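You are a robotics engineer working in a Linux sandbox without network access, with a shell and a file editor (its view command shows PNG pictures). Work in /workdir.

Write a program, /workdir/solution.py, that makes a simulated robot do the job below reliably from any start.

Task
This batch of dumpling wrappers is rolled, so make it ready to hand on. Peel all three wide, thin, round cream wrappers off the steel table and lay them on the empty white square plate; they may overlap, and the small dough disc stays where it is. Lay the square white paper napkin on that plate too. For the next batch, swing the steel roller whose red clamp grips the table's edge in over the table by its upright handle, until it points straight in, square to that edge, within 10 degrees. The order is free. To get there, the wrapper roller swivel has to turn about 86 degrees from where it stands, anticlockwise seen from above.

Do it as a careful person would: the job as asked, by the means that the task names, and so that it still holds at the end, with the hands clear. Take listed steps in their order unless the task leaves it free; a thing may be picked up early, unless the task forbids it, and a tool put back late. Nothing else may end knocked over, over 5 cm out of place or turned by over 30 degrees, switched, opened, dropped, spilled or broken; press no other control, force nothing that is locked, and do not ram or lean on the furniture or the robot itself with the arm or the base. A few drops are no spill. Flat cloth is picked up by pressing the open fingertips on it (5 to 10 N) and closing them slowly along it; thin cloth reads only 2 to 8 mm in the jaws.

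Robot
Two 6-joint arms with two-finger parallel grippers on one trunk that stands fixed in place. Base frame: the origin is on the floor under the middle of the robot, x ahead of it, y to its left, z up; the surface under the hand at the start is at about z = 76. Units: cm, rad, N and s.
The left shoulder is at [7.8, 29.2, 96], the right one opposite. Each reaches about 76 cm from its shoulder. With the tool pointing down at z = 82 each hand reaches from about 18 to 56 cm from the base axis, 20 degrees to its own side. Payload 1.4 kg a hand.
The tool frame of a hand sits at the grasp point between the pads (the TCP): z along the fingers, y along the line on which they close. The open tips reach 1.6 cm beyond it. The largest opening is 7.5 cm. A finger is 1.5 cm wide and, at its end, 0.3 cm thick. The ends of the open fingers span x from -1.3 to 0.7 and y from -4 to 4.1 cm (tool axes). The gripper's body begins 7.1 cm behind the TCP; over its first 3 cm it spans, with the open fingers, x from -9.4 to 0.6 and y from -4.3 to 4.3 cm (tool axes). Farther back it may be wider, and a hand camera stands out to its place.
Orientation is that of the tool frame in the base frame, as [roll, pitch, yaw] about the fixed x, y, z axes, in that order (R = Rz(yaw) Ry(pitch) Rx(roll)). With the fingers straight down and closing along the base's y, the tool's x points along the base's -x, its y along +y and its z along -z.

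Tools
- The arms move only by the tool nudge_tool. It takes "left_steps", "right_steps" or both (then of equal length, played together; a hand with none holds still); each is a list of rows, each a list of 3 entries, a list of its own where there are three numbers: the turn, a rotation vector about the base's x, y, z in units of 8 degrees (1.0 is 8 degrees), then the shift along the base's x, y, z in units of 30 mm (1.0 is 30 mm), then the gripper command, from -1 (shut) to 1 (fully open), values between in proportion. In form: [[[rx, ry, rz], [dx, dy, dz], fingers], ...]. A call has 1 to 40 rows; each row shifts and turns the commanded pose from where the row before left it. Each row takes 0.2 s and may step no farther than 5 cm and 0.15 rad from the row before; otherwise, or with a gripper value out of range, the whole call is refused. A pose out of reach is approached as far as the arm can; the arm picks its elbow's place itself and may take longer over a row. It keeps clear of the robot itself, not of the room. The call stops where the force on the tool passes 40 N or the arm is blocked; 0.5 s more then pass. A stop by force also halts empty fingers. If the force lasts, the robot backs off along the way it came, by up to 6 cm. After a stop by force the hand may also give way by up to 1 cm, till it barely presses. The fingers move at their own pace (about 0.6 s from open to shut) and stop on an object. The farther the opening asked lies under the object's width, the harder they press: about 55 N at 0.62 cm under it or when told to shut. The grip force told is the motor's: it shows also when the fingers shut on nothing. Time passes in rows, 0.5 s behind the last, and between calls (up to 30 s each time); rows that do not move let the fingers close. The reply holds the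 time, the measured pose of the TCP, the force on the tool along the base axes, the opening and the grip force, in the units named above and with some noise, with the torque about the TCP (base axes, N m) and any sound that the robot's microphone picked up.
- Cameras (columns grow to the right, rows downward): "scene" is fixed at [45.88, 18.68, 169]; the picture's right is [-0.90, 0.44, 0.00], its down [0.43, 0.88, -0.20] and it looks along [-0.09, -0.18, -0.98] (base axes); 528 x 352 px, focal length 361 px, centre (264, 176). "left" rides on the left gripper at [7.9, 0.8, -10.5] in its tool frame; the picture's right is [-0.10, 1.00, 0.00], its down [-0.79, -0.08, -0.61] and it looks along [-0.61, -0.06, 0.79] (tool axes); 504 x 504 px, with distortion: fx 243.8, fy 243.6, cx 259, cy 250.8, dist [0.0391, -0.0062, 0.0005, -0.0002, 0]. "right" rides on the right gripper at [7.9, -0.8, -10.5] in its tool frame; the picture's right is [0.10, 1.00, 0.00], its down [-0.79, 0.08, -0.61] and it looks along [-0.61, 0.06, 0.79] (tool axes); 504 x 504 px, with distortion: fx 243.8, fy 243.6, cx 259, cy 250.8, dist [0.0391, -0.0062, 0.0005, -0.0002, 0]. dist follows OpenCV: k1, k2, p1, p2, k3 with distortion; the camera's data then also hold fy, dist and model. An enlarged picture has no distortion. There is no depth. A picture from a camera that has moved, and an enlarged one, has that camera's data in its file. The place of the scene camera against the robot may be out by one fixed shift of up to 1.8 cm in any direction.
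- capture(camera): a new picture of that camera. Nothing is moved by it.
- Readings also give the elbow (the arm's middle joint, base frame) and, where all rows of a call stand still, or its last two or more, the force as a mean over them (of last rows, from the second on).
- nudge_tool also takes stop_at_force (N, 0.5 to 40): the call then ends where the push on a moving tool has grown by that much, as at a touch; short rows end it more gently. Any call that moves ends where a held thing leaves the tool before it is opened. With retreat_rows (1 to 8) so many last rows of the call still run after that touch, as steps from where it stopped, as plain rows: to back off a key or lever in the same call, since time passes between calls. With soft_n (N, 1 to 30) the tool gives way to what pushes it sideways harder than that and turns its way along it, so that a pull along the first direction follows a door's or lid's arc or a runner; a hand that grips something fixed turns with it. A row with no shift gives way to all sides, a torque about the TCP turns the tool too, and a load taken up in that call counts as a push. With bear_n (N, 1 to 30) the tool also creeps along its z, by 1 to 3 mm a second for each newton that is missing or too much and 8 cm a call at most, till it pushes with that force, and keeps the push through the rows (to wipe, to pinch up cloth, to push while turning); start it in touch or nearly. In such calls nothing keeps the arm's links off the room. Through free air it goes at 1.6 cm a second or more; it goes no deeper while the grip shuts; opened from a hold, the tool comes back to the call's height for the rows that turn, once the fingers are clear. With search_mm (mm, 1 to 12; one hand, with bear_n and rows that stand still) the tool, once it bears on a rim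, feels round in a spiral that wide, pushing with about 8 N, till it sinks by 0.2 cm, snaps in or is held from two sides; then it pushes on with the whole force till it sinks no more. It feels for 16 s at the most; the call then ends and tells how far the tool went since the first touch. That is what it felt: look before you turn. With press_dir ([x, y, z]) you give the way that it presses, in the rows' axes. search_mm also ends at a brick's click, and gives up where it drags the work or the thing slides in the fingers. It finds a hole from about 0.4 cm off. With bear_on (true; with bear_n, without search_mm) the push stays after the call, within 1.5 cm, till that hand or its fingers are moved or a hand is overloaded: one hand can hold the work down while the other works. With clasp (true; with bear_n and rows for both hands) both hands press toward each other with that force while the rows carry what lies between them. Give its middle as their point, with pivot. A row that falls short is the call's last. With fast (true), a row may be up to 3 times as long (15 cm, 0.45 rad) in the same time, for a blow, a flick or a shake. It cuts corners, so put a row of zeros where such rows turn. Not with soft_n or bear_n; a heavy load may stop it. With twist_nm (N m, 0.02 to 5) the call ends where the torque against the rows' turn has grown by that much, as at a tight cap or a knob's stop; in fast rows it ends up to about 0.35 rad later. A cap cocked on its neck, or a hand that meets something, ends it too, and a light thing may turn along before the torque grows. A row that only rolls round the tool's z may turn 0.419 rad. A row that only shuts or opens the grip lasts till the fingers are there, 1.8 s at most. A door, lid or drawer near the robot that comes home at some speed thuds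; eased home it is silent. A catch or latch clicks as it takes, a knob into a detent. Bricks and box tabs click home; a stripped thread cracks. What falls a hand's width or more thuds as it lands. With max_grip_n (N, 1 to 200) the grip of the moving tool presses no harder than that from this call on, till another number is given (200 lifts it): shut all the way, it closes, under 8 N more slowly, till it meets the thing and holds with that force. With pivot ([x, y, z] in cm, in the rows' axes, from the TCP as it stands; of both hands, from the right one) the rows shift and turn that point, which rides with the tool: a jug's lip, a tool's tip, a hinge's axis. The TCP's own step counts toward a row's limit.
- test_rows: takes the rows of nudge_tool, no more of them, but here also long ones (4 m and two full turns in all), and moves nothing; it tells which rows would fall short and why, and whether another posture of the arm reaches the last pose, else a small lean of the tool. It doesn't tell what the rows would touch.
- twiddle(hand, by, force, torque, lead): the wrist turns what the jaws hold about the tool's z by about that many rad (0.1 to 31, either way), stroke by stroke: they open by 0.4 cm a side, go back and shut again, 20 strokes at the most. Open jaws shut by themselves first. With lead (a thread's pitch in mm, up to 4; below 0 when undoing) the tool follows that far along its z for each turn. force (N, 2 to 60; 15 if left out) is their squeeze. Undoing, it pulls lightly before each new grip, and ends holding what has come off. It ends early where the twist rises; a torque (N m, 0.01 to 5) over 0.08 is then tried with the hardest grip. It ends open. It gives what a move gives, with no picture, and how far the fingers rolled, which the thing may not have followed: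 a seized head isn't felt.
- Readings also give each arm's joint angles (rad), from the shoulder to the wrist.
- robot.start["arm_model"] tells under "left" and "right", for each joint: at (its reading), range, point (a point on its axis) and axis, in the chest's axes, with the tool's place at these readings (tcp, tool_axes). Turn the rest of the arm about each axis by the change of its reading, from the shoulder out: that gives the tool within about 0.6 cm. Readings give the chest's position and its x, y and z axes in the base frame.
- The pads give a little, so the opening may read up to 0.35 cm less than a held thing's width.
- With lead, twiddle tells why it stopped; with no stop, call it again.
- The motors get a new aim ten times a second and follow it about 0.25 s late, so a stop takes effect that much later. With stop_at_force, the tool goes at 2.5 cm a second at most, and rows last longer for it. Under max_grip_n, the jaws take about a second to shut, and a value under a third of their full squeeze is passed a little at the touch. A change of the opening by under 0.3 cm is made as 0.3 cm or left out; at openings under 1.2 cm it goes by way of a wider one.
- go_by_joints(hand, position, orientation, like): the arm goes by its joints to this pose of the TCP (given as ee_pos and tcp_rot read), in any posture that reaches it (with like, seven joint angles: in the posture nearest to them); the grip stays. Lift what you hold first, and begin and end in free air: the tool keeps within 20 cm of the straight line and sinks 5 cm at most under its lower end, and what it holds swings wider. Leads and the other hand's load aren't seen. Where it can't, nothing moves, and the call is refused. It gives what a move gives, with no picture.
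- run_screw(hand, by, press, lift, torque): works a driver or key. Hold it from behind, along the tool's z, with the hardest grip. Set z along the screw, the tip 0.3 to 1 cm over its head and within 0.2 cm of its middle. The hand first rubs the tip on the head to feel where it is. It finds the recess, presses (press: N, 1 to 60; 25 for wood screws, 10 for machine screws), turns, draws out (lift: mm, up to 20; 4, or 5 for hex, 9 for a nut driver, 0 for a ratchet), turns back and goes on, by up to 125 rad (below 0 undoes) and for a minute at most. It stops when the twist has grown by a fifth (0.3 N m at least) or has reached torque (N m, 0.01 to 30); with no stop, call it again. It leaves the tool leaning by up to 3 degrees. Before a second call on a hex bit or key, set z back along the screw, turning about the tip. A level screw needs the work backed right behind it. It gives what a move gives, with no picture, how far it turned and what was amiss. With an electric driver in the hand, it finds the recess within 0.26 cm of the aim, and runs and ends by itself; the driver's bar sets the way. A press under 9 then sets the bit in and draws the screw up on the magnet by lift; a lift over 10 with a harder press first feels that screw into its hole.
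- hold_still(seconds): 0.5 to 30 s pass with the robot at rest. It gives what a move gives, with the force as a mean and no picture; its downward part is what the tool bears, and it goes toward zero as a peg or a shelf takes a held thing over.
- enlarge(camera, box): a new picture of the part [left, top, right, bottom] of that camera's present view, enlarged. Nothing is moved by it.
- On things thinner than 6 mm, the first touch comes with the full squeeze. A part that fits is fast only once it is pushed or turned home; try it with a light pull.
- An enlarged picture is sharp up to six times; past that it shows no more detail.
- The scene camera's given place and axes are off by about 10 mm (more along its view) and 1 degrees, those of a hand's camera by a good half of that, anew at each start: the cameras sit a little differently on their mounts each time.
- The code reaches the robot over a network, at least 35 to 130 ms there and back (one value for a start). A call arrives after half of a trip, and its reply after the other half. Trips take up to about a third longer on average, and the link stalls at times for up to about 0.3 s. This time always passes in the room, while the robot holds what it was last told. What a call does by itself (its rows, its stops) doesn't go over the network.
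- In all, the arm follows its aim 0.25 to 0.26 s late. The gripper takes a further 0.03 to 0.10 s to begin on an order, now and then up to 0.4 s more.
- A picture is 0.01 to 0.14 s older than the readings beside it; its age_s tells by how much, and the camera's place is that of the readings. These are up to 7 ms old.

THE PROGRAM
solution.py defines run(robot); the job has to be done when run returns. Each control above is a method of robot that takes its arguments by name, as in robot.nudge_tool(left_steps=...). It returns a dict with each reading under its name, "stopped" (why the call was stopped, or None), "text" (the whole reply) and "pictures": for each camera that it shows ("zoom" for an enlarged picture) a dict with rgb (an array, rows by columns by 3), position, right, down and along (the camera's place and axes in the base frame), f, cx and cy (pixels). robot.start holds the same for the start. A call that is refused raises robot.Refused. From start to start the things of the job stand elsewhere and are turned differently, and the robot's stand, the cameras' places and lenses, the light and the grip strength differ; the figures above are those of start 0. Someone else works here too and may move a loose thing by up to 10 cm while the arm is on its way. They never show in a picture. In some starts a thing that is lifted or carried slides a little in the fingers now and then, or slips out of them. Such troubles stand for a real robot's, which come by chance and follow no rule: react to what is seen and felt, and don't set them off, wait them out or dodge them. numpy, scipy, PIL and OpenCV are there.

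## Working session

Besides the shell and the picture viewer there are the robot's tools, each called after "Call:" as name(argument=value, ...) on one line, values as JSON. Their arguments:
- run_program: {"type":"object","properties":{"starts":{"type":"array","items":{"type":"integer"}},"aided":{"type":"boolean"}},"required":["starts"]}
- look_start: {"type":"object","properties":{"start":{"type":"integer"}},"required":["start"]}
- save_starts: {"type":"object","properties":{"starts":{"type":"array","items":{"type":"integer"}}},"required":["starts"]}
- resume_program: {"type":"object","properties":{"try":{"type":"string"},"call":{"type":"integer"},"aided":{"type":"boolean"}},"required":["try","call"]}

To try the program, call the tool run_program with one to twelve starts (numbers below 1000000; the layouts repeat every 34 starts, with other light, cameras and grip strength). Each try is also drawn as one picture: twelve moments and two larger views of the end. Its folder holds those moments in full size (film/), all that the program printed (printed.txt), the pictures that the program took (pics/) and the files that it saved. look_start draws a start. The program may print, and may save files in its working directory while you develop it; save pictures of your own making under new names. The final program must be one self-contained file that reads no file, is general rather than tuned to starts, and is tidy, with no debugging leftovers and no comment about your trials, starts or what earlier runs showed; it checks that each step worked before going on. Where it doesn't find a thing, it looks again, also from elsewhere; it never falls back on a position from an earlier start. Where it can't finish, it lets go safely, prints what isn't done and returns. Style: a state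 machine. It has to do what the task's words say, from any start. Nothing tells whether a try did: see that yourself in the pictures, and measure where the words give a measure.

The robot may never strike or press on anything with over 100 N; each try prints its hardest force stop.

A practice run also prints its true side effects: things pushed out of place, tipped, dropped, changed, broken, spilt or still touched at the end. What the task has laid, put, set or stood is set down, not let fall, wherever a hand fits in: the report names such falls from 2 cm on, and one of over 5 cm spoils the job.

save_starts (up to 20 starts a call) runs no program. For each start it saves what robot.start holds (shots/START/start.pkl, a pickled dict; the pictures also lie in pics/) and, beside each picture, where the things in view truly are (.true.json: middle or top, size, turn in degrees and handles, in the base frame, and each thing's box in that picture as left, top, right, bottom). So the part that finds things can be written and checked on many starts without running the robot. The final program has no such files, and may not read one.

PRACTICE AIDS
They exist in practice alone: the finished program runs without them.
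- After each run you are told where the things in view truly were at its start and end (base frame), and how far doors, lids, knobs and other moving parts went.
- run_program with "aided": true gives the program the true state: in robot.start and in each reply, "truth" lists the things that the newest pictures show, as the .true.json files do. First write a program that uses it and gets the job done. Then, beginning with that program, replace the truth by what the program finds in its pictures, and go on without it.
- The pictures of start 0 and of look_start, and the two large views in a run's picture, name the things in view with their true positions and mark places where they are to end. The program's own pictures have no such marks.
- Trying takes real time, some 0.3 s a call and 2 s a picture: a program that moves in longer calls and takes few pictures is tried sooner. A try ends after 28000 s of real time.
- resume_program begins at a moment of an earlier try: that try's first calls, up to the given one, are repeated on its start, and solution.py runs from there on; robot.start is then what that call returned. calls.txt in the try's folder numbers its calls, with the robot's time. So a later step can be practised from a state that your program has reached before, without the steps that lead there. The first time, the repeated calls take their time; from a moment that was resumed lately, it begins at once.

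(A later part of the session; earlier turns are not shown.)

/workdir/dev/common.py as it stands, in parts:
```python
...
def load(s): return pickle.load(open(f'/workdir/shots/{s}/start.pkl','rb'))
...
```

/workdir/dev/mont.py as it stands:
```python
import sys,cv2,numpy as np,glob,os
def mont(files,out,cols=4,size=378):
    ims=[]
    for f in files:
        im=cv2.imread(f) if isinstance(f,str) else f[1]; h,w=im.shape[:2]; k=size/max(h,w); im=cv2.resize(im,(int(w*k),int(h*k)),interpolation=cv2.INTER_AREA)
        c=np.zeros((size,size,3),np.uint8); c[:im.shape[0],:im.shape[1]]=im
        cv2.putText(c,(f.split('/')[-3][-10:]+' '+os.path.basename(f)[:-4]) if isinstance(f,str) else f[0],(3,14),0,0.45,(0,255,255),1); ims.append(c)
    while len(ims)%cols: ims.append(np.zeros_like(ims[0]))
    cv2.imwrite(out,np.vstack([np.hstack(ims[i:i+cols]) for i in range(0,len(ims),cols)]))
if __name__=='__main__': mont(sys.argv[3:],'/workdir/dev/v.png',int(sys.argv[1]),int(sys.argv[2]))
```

Call:
run_program(starts=[10232,10209,10244,10220,10223,10227])

```text
start 10232: the program ran to its end; ended at 323 s after 158 calls; force stops 0; side effects: none; picture: runs/048_start10232/film.png
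truly, at the start (base frame, cm): finished dumpling wrapper middle [64.0, 31.0, 76.1], its own corners [[61.2, 33.9, 76.1], [61.2, 28.3, 76.1], [66.9, 28.0, 76.1], [66.8, 33.7, 76.1]], 100% lying open; plate of wrappers middle [49.9, 12.9, 77.0], turned -99.0 degrees; finished dumpling wrapper middle [52.0, 31.0, 76.1], its own corners [[49.1, 33.9, 76.1], [49.2, 28.2, 76.1], [55.0, 28.0, 76.1], [54.9, 33.9, 76.1]], 100% lying open; finished dumpling wrapper middle [70.0, 19.0, 76.1], its own corners [[67.2, 22.0, 76.1], [66.9, 16.1, 76.1], [73.1, 16.5, 76.1], [73.0, 21.8, 76.1]], 100% lying open; paper napkin middle [70.0, 2.0, 76.1], its own corners [[63.9, 5.5, 76.0], [65.9, -3.7, 76.0], [75.5, -1.9, 76.0], [73.7, 7.4, 76.1]], 100% lying open; wrapper roller swivel middle [42.6, -12.1, 78.1], turned to 0.0 degrees (shut 0.0, open 360.0); wrapper roller middle [44.0, -25.6, 78.0], turned to 0.0 degrees (shut 0.0, open 360.0); wrapper roller handle middle [45.8, -38.0, 81.7], turned to -0.0 degrees (shut 0.0, open 30.0); dough disc middle [50.0, -4.0, 76.5]
truly, at the end (base frame, cm): finished dumpling wrapper middle [50.2, 13.4, 77.2], its own corners [[50.0, 16.6, 77.1], [46.4, 13.3, 77.0], [50.6, 9.5, 77.0], [54.0, 14.0, 77.1]], 99% lying open; plate of wrappers middle [49.9, 12.9, 77.0], turned -99.0 degrees; finished dumpling wrapper middle [50.6, 14.2, 77.4], its own corners [[49.2, 17.9, 77.4], [47.0, 12.8, 77.2], [52.3, 10.4, 77.2], [53.9, 15.6, 77.4]], 99% lying open; finished dumpling wrapper middle [49.8, 12.7, 76.9], its own corners [[48.9, 16.3, 76.9], [45.8, 12.0, 76.9], [51.3, 9.1, 76.9], [53.8, 13.8, 77.1]], 98% lying open; paper napkin middle [50.6, 12.7, 78.2], its own corners [[46.1, 15.2, 77.6], [51.8, 11.4, 77.9], [54.7, 8.3, 77.1], [53.5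, 17.4, 77.3]], 65% lying open; wrapper roller swivel middle [43.1, -11.6, 78.1], turned to 84.4 degrees (shut 0.0, open 360.0)
truly, parts that move: wrapper roller swivel turns from 0 (shut) to 360 (open) degrees: 0 at the start, -2.3 to 84.4 on the way, 84.4 at the end; wrapper roller turns from 0 (shut) to 360 (open) degrees: 0 at the start, -1064.2 to 27.8 on the way, -1064.2 at the end; wrapper roller handle turns from 0 (shut) to 30 (open) degrees: -0 at the start, -0 to -0 on the way, -0 at the end
Done.

start 10209: the program ran to its end; ended at 378 s after 190 calls; force stops 0; side effects: none; picture: runs/048_start10209/film.png
truly, at the start (base frame, cm): finished dumpling wrapper middle [64.0, 36.0, 76.1], its own corners [[61.2, 38.9, 76.1], [61.2, 33.3, 76.1], [66.9, 33.0, 76.1], [66.8, 38.7, 76.1]], 100% lying open; plate of wrappers middle [50.5, 19.1, 77.0], turned 98.0 degrees; finished dumpling wrapper middle [52.0, 36.0, 76.1], its own corners [[49.1, 38.9, 76.1], [49.2, 33.2, 76.1], [55.0, 33.0, 76.1], [54.9, 38.9, 76.1]], 100% lying open; finished dumpling wrapper middle [70.0, 24.0, 76.1], its own corners [[67.2, 27.0, 76.1], [66.9, 21.1, 76.1], [73.1, 21.5, 76.1], [73.0, 26.8, 76.1]], 100% lying open; paper napkin middle [70.0, 7.0, 76.1], its own corners [[63.9, 10.5, 76.0], [65.9, 1.3, 76.0], [75.5, 3.1, 76.0], [73.7, 12.4, 76.1]], 100% lying open; wrapper roller swivel middle [42.6, -7.1, 78.1], turned to 0.0 degrees (shut 0.0, open 360.0); wrapper roller middle [44.0, -20.6, 78.0], turned to 0.0 degrees (shut 0.0, open 360.0); dough disc middle [50.0, 1.0, 76.5]; wrapper roller handle middle [45.8, -33.0, 81.7], turned to -0.0 degrees (shut 0.0, open 30.0)
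truly, at the end (base frame, cm): finished dumpling wrapper middle [50.4, 20.4, 77.1], its own corners [[49.9, 23.8, 77.0], [46.7, 19.9, 77.0], [51.3, 16.6, 77.0], [54.2, 21.2, 77.4]], 98% lying open; plate of wrappers middle [50.5, 19.1, 77.0], turned 98.0 degrees; finished dumpling wrapper middle [51.0, 21.2, 77.7], its own corners [[49.4, 23.7, 78.5], [47.9, 19.8, 77.1], [53.5, 18.1, 77.1], [53.3, 23.1, 77.4]], 84% lying open; finished dumpling wrapper middle [50.1, 19.2, 76.9], its own corners [[49.0, 22.8, 76.9], [46.1, 18.4, 76.9], [51.7, 15.7, 76.9], [54.1, 20.4, 77.1]], 100% lying open; paper napkin middle [51.1, 18.5, 77.7], its own corners [[45.9, 22.4, 77.8], [45.9, 14.3, 77.1], [55.6, 13.9, 77.2], [55.2, 23.1, 78.5]], 92% lying open; wrapper roller swivel middle [43.1, -6.6, 78.1], turned to 86.3 degrees (shut 0.0, open 360.0)
truly, parts that move: wrapper roller swivel turns from 0 (shut) to 360 (open) degrees: 0 at the start, -1.2 to 86.3 on the way, 86.3 at the end; wrapper roller turns from 0 (shut) to 360 (open) degrees: 0 at the start, -1087.6 to 15.8 on the way, -1087.6 at the end; wrapper roller handle turns from 0 (shut) to 30 (open) degrees: -0 at the start, -0 to -0 on the way, -0 at the end
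Done.

start 10244: the program ran to its end; ended at 367 s after 202 calls; force stops 0; side effects: none; picture: runs/048_start10244/film.png
truly, at the start (base frame, cm): finished dumpling wrapper middle [59.0, 26.0, 76.1], its own corners [[56.2, 28.9, 76.1], [56.2, 23.3, 76.1], [61.9, 23.0, 76.1], [61.8, 28.7, 76.1]], 100% lying open; plate of wrappers middle [47.7, 9.0, 77.0], turned 2.0 degrees; finished dumpling wrapper middle [47.0, 26.0, 76.1], its own corners [[44.1, 28.9, 76.1], [44.2, 23.2, 76.1], [50.0, 23.0, 76.1], [49.9, 28.9, 76.1]], 100% lying open; finished dumpling wrapper middle [65.0, 14.0, 76.1], its own corners [[62.2, 17.0, 76.1], [61.9, 11.1, 76.1], [68.1, 11.5, 76.1], [68.0, 16.8, 76.1]], 100% lying open; paper napkin middle [65.0, -3.0, 76.1], its own corners [[58.9, 0.5, 76.0], [60.9, -8.7, 76.0], [70.5, -6.9, 76.0], [68.7, 2.4, 76.1]], 100% lying open; wrapper roller swivel middle [37.6, -17.1, 78.1], turned to 0.0 degrees (shut 0.0, open 360.0); wrapper roller middle [39.0, -30.6, 78.0], turned to 0.0 degrees (shut 0.0, open 360.0); wrapper roller handle middle [40.8, -43.0, 81.7], turned to -0.0 degrees (shut 0.0, open 30.0); dough disc middle [45.0, -9.0, 76.5]; dough piece middle [70.2, -22.9, 77.2]
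truly, at the end (base frame, cm): finished dumpling wrapper middle [47.5, 8.7, 77.2], its own corners [[49.3, 12.2, 77.5], [44.0, 10.5, 77.0], [45.9, 6.3, 77.0], [51.0, 6.9, 77.0]], 100% lying open; plate of wrappers middle [47.7, 9.0, 77.0], turned 2.0 degrees; finished dumpling wrapper middle [48.5, 8.9, 77.4], its own corners [[46.7, 12.5, 77.6], [45.5, 7.0, 77.5], [51.0, 5.6, 76.9], [49.5, 10.0, 77.5]], 92% lying open; finished dumpling wrapper middle [47.3, 9.1, 76.9], its own corners [[46.5, 13.1, 77.3], [43.3, 8.3, 76.9], [48.9, 5.5, 76.9], [50.9, 10.1, 76.9]], 100% lying open; paper napkin middle [47.8, 8.2, 78.1], its own corners [[42.6, 7.1, 79.5], [48.1, 3.4, 79.6], [53.5, 7.0, 77.0], [47.6, 14.2, 77.8]], 74% lying open; wrapper roller swivel middle [38.1, -16.6, 78.1], turned to 83.1 degrees (shut 0.0, open 360.0); wrapper roller middle [51.6, -16.8, 78.0], turned to -1044.3 degrees (shut 0.0, open 360.0)
truly, parts that move: wrapper roller swivel turns from 0 (shut) to 360 (open) degrees: 0 at the start, -2.9 to 83.1 on the way, 83.1 at the end; wrapper roller turns from 0 (shut) to 360 (open) degrees: 0 at the start, -1044.3 to 36.9 on the way, -1044.3 at the end; wrapper roller handle turns from 0 (shut) to 30 (open) degrees: -0 at the start, -0 to -0 on the way, -0 at the end
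Done.

start 10220: the program ran to its end; ended at 378 s after 204 calls; force stops 0; side effects: none; picture: runs/048_start10220/film.png
truly, at the start (base frame, cm): finished dumpling wrapper middle [59.0, 26.0, 76.1], its own corners [[56.2, 28.9, 76.1], [56.2, 23.3, 76.1], [61.9, 23.0, 76.1], [61.8, 28.7, 76.1]], 100% lying open; plate of wrappers middle [48.4, 10.8, 77.0], turned 6.0 degrees; finished dumpling wrapper middle [47.0, 26.0, 76.1], its own corners [[44.1, 28.9, 76.1], [44.2, 23.2, 76.1], [50.0, 23.0, 76.1], [49.9, 28.9, 76.1]], 100% lying open; finished dumpling wrapper middle [65.0, 14.0, 76.1], its own corners [[62.2, 17.0, 76.1], [61.9, 11.1, 76.1], [68.1, 11.5, 76.1], [68.0, 16.8, 76.1]], 100% lying open; paper napkin middle [65.0, -3.0, 76.1], its own corners [[58.9, 0.5, 76.0], [60.9, -8.7, 76.0], [70.5, -6.9, 76.0], [68.7, 2.4, 76.1]], 100% lying open; wrapper roller swivel middle [37.6, -17.1, 78.1], turned to 0.0 degrees (shut 0.0, open 360.0); wrapper roller middle [39.0, -30.6, 78.0], turned to 0.0 degrees (shut 0.0, open 360.0); wrapper roller handle middle [40.8, -43.0, 81.7], turned to -0.0 degrees (shut 0.0, open 30.0); dough disc middle [45.0, -9.0, 76.5]; dough piece middle [70.2, -22.9, 77.2]; dough piece middle [71.5, -20.3, 77.3]
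truly, at the end (base frame, cm): finished dumpling wrapper middle [48.5, 10.7, 77.2], its own corners [[48.0, 14.5, 77.1], [44.8, 10.2, 77.0], [49.4, 6.8, 77.0], [52.0, 11.3, 76.9]], 100% lying open; plate of wrappers middle [48.4, 10.8, 77.0], turned 6.0 degrees; finished dumpling wrapper middle [49.8, 12.9, 77.5], its own corners [[47.7, 16.1, 77.0], [46.9, 10.7, 77.2], [52.5, 9.9, 77.5], [52.4, 14.5, 77.1]], 94% lying open; finished dumpling wrapper middle [47.2, 9.9, 76.9], its own corners [[47.2, 14.0, 77.2], [43.1, 9.8, 76.9], [48.1, 6.0, 76.9], [51.2, 10.2, 77.2]], 100% lying open; paper napkin middle [49.3, 11.6, 78.4], its own corners [[43.3, 12.3, 77.1], [48.4, 6.4, 78.1], [55.3, 9.9, 79.7], [50.2, 17.5, 79.0]], 81% lying open; wrapper roller swivel middle [38.1, -16.6, 78.1], turned to 84.3 degrees (shut 0.0, open 360.0)
truly, parts that move: wrapper roller swivel turns from 0 (shut) to 360 (open) degrees: 0 at the start, -3 to 84.3 on the way, 84.3 at the end; wrapper roller turns from 0 (shut) to 360 (open) degrees: 0 at the start, -1057.2 to 37.8 on the way, -1057.2 at the end; wrapper roller handle turns from 0 (shut) to 30 (open) degrees: -0 at the start, -0 to -0 on the way, -0 at the end
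Done.

start 10223: the program ran to its end; ended at 341 s after 184 calls; force stops 0; side effects: none; picture: runs/048_start10223/film.png
truly, at the start (base frame, cm): finished dumpling wrapper middle [23.3, 67.2, 76.1], its own corners [[19.3, 67.2, 76.1], [23.3, 63.3, 76.1], [27.5, 67.1, 76.1], [23.4, 71.1, 76.1]], 100% lying open; plate of wrappers middle [25.5, 41.4, 77.0], turned -129.0 degrees; finished dumpling wrapper middle [14.8, 58.7, 76.1], its own corners [[10.7, 58.7, 76.1], [14.8, 54.7, 76.1], [19.1, 58.7, 76.1], [14.8, 62.7, 76.1]], 100% lying open; finished dumpling wrapper middle [36.1, 62.9, 76.1], its own corners [[32.0, 63.1, 76.1], [35.9, 58.7, 76.1], [40.0, 63.4, 76.1], [36.2, 67.1, 76.1]], 100% lying open; paper napkin middle [48.1, 51.0, 76.1], its own corners [[41.3, 49.1, 76.0], [49.2, 44.0, 76.0], [54.7, 52.1, 76.0], [46.9, 57.3, 76.1]], 100% lying open; wrapper roller swivel middle [38.7, 21.6, 78.1], turned to 0.0 degrees (shut 0.0, open 360.0); dough disc middle [38.2, 32.5, 76.5]; wrapper roller middle [49.2, 13.1, 78.0], turned to 0.0 degrees (shut 0.0, open 360.0); wrapper roller handle middle [59.3, 5.5, 81.7], turned to -0.0 degrees (shut 0.0, open 30.0)
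truly, at the end (base frame, cm): plate of wrappers middle [25.5, 41.4, 77.0], turned -129.0 degrees; paper napkin middle [26.2, 41.0, 77.8], its own corners [[20.4, 39.3, 78.8], [25.7, 34.4, 77.6], [32.7, 41.1, 77.2], [25.6, 47.1, 78.6]], 92% lying open; wrapper roller swivel middle [38.6, 22.2, 78.1], turned to 87.5 degrees (shut 0.0, open 360.0); dough disc middle [38.2, 32.5, 76.5]; wrapper roller middle [47.6, 32.4, 78.0], turned to -1092.7 degrees (shut 0.0, open 360.0); wrapper roller handle middle [55.6, 42.1, 81.7], turned to -0.0 degrees (shut 0.0, open 30.0); dough piece middle [48.0, 62.1, 77.2]; dough piece middle [43.3, 72.8, 77.1]; dough piece middle [55.2, 59.5, 77.2]; dough piece middle [52.0, 65.6, 77.2]; dough piece middle [42.1, 75.7, 77.2]; dough piece middle [51.7, 68.9, 77.3]; dough piece middle [56.0, 62.9, 77.2]; dough piece middle [45.9, 74.3, 77.2]; dough piece middle [58.5, 57.9, 77.2]; dough piece middle [59.0, 62.0, 77.2]
truly, parts that move: wrapper roller swivel turns from 0 (shut) to 360 (open) degrees: 0 at the start, -2.1 to 87.5 on the way, 87.5 at the end; wrapper roller turns from 0 (shut) to 360 (open) degrees: 0 at the start, -1092.7 to 25.4 on the way, -1092.7 at the end; wrapper roller handle turns from 0 (shut) to 30 (open) degrees: -0 at the start, -0 to -0 on the way, -0 at the end
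Done.

start 10227: the program ran to its end; ended at 299 s after 167 calls; force stops 0; side effects: none; picture: runs/048_start10227/film.png
truly, at the start (base frame, cm): finished dumpling wrapper middle [23.3, 60.1, 76.1], its own corners [[19.3, 60.2, 76.1], [23.3, 56.2, 76.1], [27.5, 60.1, 76.1], [23.4, 64.1, 76.1]], 100% lying open; plate of wrappers middle [26.6, 33.4, 77.0], turned 139.0 degrees; finished dumpling wrapper middle [14.8, 51.6, 76.1], its own corners [[10.7, 51.6, 76.1], [14.8, 47.7, 76.1], [19.1, 51.6, 76.1], [14.8, 55.7, 76.1]], 100% lying open; finished dumpling wrapper middle [36.0, 55.9, 76.1], its own corners [[32.0, 56.0, 76.1], [35.9, 51.7, 76.1], [40.0, 56.3, 76.1], [36.2, 60.0, 76.1]], 100% lying open; paper napkin middle [48.1, 43.9, 76.1], its own corners [[41.3, 42.0, 76.0], [49.2, 36.9, 76.0], [54.7, 45.0, 76.0], [46.8, 50.3, 76.1]], 100% lying open; wrapper roller swivel middle [38.7, 14.5, 78.1], turned to 0.0 degrees (shut 0.0, open 360.0); dough disc middle [38.2, 25.4, 76.5]; wrapper roller middle [49.2, 6.0, 78.0], turned to 0.0 degrees (shut 0.0, open 360.0); wrapper roller handle middle [59.3, -1.5, 81.7], turned to -0.0 degrees (shut 0.0, open 30.0); dough piece middle [48.0, 55.0, 77.2]; dough piece middle [64.9, 36.3, 77.3]; dough piece middle [52.0, 58.5, 77.2]; dough piece middle [65.8, 33.5, 77.2]; dough piece middle [55.9, 55.9, 77.2]; dough piece middle [64.8, 41.1, 77.2]; dough piece middle [51.7, 61.8, 77.3]
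truly, at the end (base frame, cm): finished dumpling wrapper middle [28.0, 37.8, 77.3], its own corners [[26.5, 35.2, 76.9], [31.6, 36.8, 77.1], [28.8, 37.4, 76.9], [24.6, 40.0, 77.9]], 79% lying open; plate of wrappers middle [26.6, 33.4, 77.0], turned 139.0 degrees; finished dumpling wrapper middle [26.3, 31.9, 76.9], its own corners [[24.0, 35.2, 77.1], [22.9, 29.6, 76.9], [29.1, 29.2, 76.9], [29.5, 34.5, 77.3]], 100% lying open; paper napkin middle [28.8, 34.3, 77.9], its own corners [[24.4, 34.3, 80.0], [27.1, 27.8, 76.9], [35.2, 33.2, 77.6], [29.4, 40.5, 78.4]], 91% lying open; wrapper roller swivel middle [38.6, 15.2, 78.1], turned to 86.7 degrees (shut 0.0, open 360.0); dough piece middle [48.0, 55.0, 77.2]; dough disc middle [38.2, 25.4, 76.5]; dough piece middle [43.2, 65.7, 77.1]; dough piece middle [42.1, 68.6, 77.2]; dough piece middle [52.0, 58.5, 77.2]; dough piece middle [45.9, 67.2, 77.2]; wrapper roller handle middle [55.8, 34.8, 81.7], turned to -0.0 degrees (shut 0.0, open 30.0); wrapper roller middle [47.7, 25.2, 78.0], turned to -1091.7 degrees (shut 0.0, open 360.0); dough piece middle [55.1, 52.4, 77.2]; dough piece middle [51.7, 61.8, 77.3]; dough piece middle [55.9, 55.9, 77.2]
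truly, parts that move: wrapper roller swivel turns from 0 (shut) to 360 (open) degrees: 0 at the start, -1.3 to 86.7 on the way, 86.7 at the end; wrapper roller turns from 0 (shut) to 360 (open) degrees: 0 at the start, -1091.7 to 15.8 on the way, -1091.7 at the end; wrapper roller handle turns from 0 (shut) to 30 (open) degrees: -0 at the start, -0 to -0 on the way, -0 at the end
Stopped in carry: stopped in row 15 (left hand): the held thing left the tool; the commanded pose is now the measured one
Done.
```

```bash
cd /workdir
cat > dev/t42.py <<'E'
import sys,glob,json,os,cv2,numpy as np
sys.path.insert(0,'/workdir/dev'); import mont
# crops of the scene film frames round the plate and wrappers
out=[]
for run in sys.argv[1:]:
    fs=sorted(glob.glob(run+'/film/*.png'))
    for f in [fs[1],fs[6],fs[8],fs[9],fs[11]]:
        out.append((run[-5:]+' '+os.path.basename(f)[3:-4],cv2.imread(f)))
w,h=316,211
rows=[np.hstack([cv2.putText(cv2.resize(im,(w,h),interpolation=cv2.INTER_AREA),t,(3,14),0,0.45,(0,255,255),1) for t,im in out[i:i+5]]) for i in range(0,len(out),5)]
cv2.imwrite('/workdir/dev/v.png',np.vstack(rows))
E
python3 dev/t42.py runs/048_start*
```

```text
(no output)
```

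View /workdir/dev/v.png

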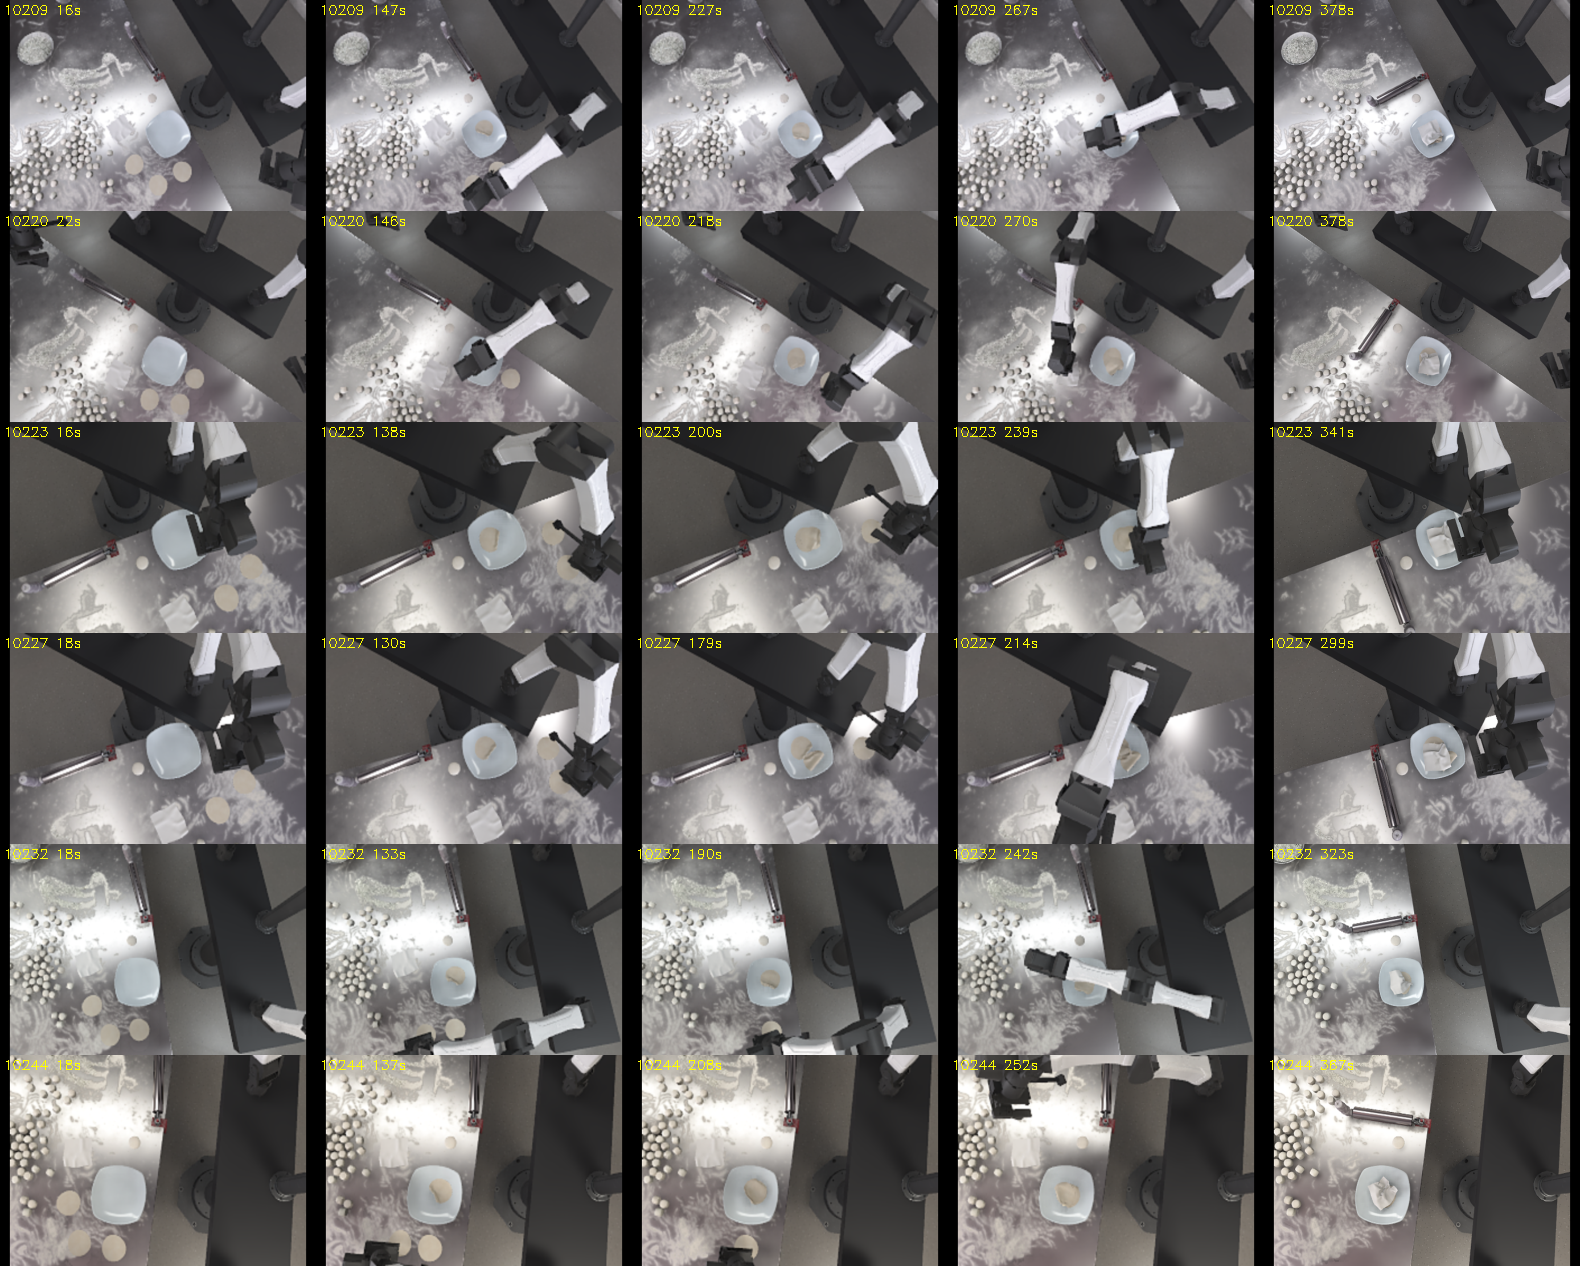

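```bash
cd /workdir; cat > dev/t43.py <<'E'
import sys,glob,json,os,cv2,numpy as np
sys.path.insert(0,'/workdir/dev'); import mont
out=[]
for a in sys.argv[1:]:
    run,x,y=a.split(','); p=np.array([float(x),float(y),77]); row=[]
    for f in sorted(glob.glob(run+'/pics/*_*.png'))[19:]:
        j=json.load(open(f[:-3]+'json')); d=p-j['position']; l=np.array([d@j[k] for k in('right','down','along')])
        u,v=j['cx']+j['f']*l[0]/l[2],j['cy']+j['f']*l[1]/l[2]
        if l[2]>0 and abs(u-259)<45 and 40<v<230 and j['position'][2]>102:
            im=cv2.copyMakeBorder(cv2.imread(f),150,150,150,150,0); u,v=int(u)+150,int(v)+150
            row.append((run[-5:]+' '+os.path.basename(f)[:-4],im[v-125:v+125,u-125:u+125]))
    row=row[:6]; out+=row+[('',np.zeros((9,9,3),np.uint8))]*(6-len(row))
mont.mont(out,'/workdir/dev/v.png',6,250)
E
python3 dev/t43.py runs/048_start10223,25.5,41.4 runs/048_start10227,26.6,33.4 runs/048_start10232,49.9,12.9 runs/048_start10244,47.7,9 runs/048_start10220,48.4,10.8
```

```text
(no output)
```

View /workdir/dev/v.png

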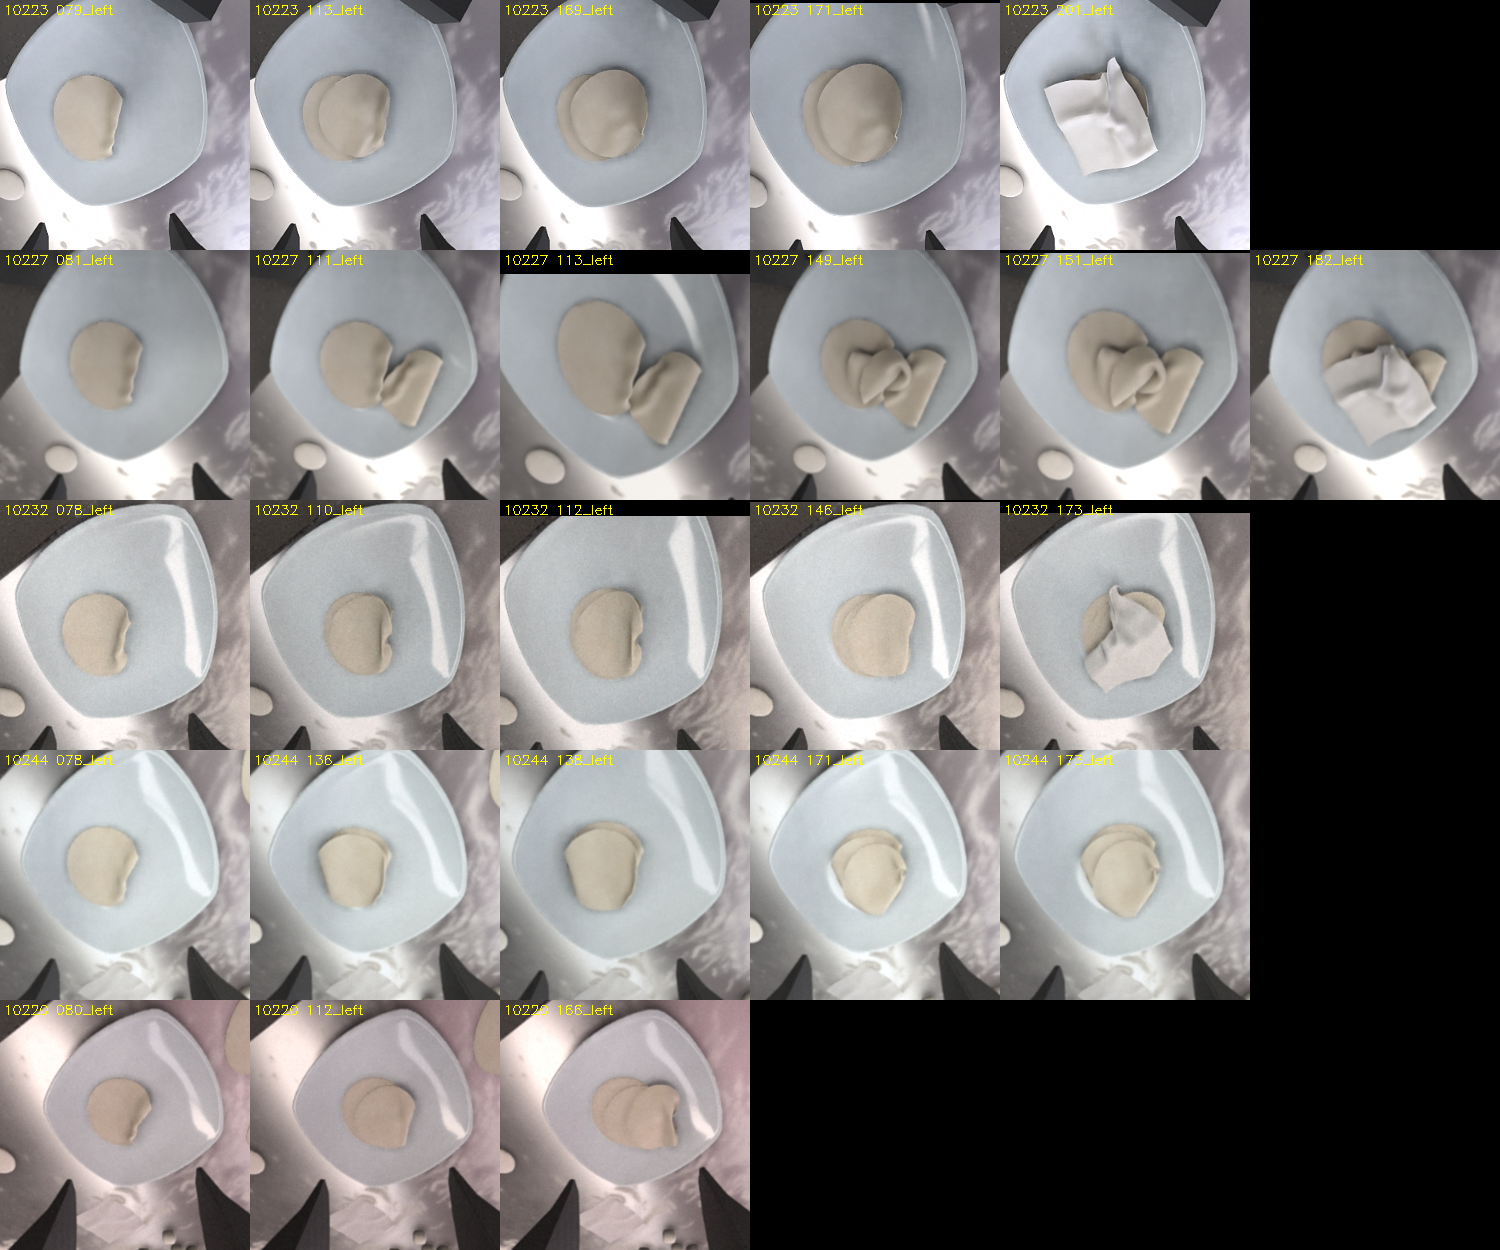

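```bash
cd /workdir; ls runs/048_start10227/pics/*.png | xargs -n1 basename | sed -n '20,60p' | tr '\n' ' '; echo; awk '{printf "%s:%s%s ",$1,$2,($4=="capture"?"C":"")}' runs/048_start10227/calls.txt | cut -c380-1500; P=($(ls runs/048_start10227/pics/*.png | awk -F/ '{n=substr($4,1,3)+0; if(n>=82&&n<=149)print}')); python3 dev/mont.py 5 310 ${P[@]}
```

```text
049_left.png 051_left.png 073_left.png 081_left.png 086_left.png 088_left.png 111_left.png 113_left.png 118_left.png 120_left.png 122_left.png 142_left.png 149_left.png 151_left.png 153_left.png 158_left.png 160_left.png 162_left.png 164_left.png 175_left.png 182_left.png 185_left.png 199_left.png 
8:83.0 49:83.9 50:84.9 51:85.9 52:87.2 53:95.1 54:96.5 55:97.8 56:100.2 57:104.6 58:104.6C 59:107.3 60:112.5 61:114.4 62:116.4 63:118.6 64:118.6C 65:119.6 66:123.0 67:124.3 68:124.4C 69:126.2 70:126.3C 71:127.9 72:129.5 73:131.3 74:132.0 75:133.0 76:134.0 77:134.9 78:135.9 79:136.8 80:137.8 81:139.2 82:141.5 83:142.7 84:144.1 85:146.4 86:150.4 87:152.3 88:154.5 89:154.6C 90:156.0 91:156.1C 92:157.1 93:160.5 94:161.8 95:161.9C 96:164.3 97:164.4C 98:166.2 99:166.3C 100:167.9 101:169.4 102:170.8 103:171.6 104:172.5 105:173.5 106:174.5 107:175.4 108:176.4 109:177.3 110:178.7 111:181.9 112:183.2 113:184.2 114:186.6 115:190.3 116:190.4C 117:192.2 118:196.6 119:198.6 120:200.5 121:202.7 122:202.8C 123:204.0 124:204.1C 125:207.5 126:207.5C 127:208.6 128:213.6 129:214.7 130:214.8C 131:217.4 132:217.4C 133:219.2 134:219.3C 135:221.5 136:221.6C 137:224.0 138:225.6 139:227.3 140:228.8 141:230.3 142:231.7 143:235.1 144:238.9 145:238.9C 146:241.8 147:248.5 148:250.5 149:252.3 150:254.4 151:254.5C 152:255.5 153:260.3 154:260.4C 155:263.2 156:264.8 157:267.5 158:270.3 159:278.9 160:283.9 161:286.4 162:288.8 163:290.4 16
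```

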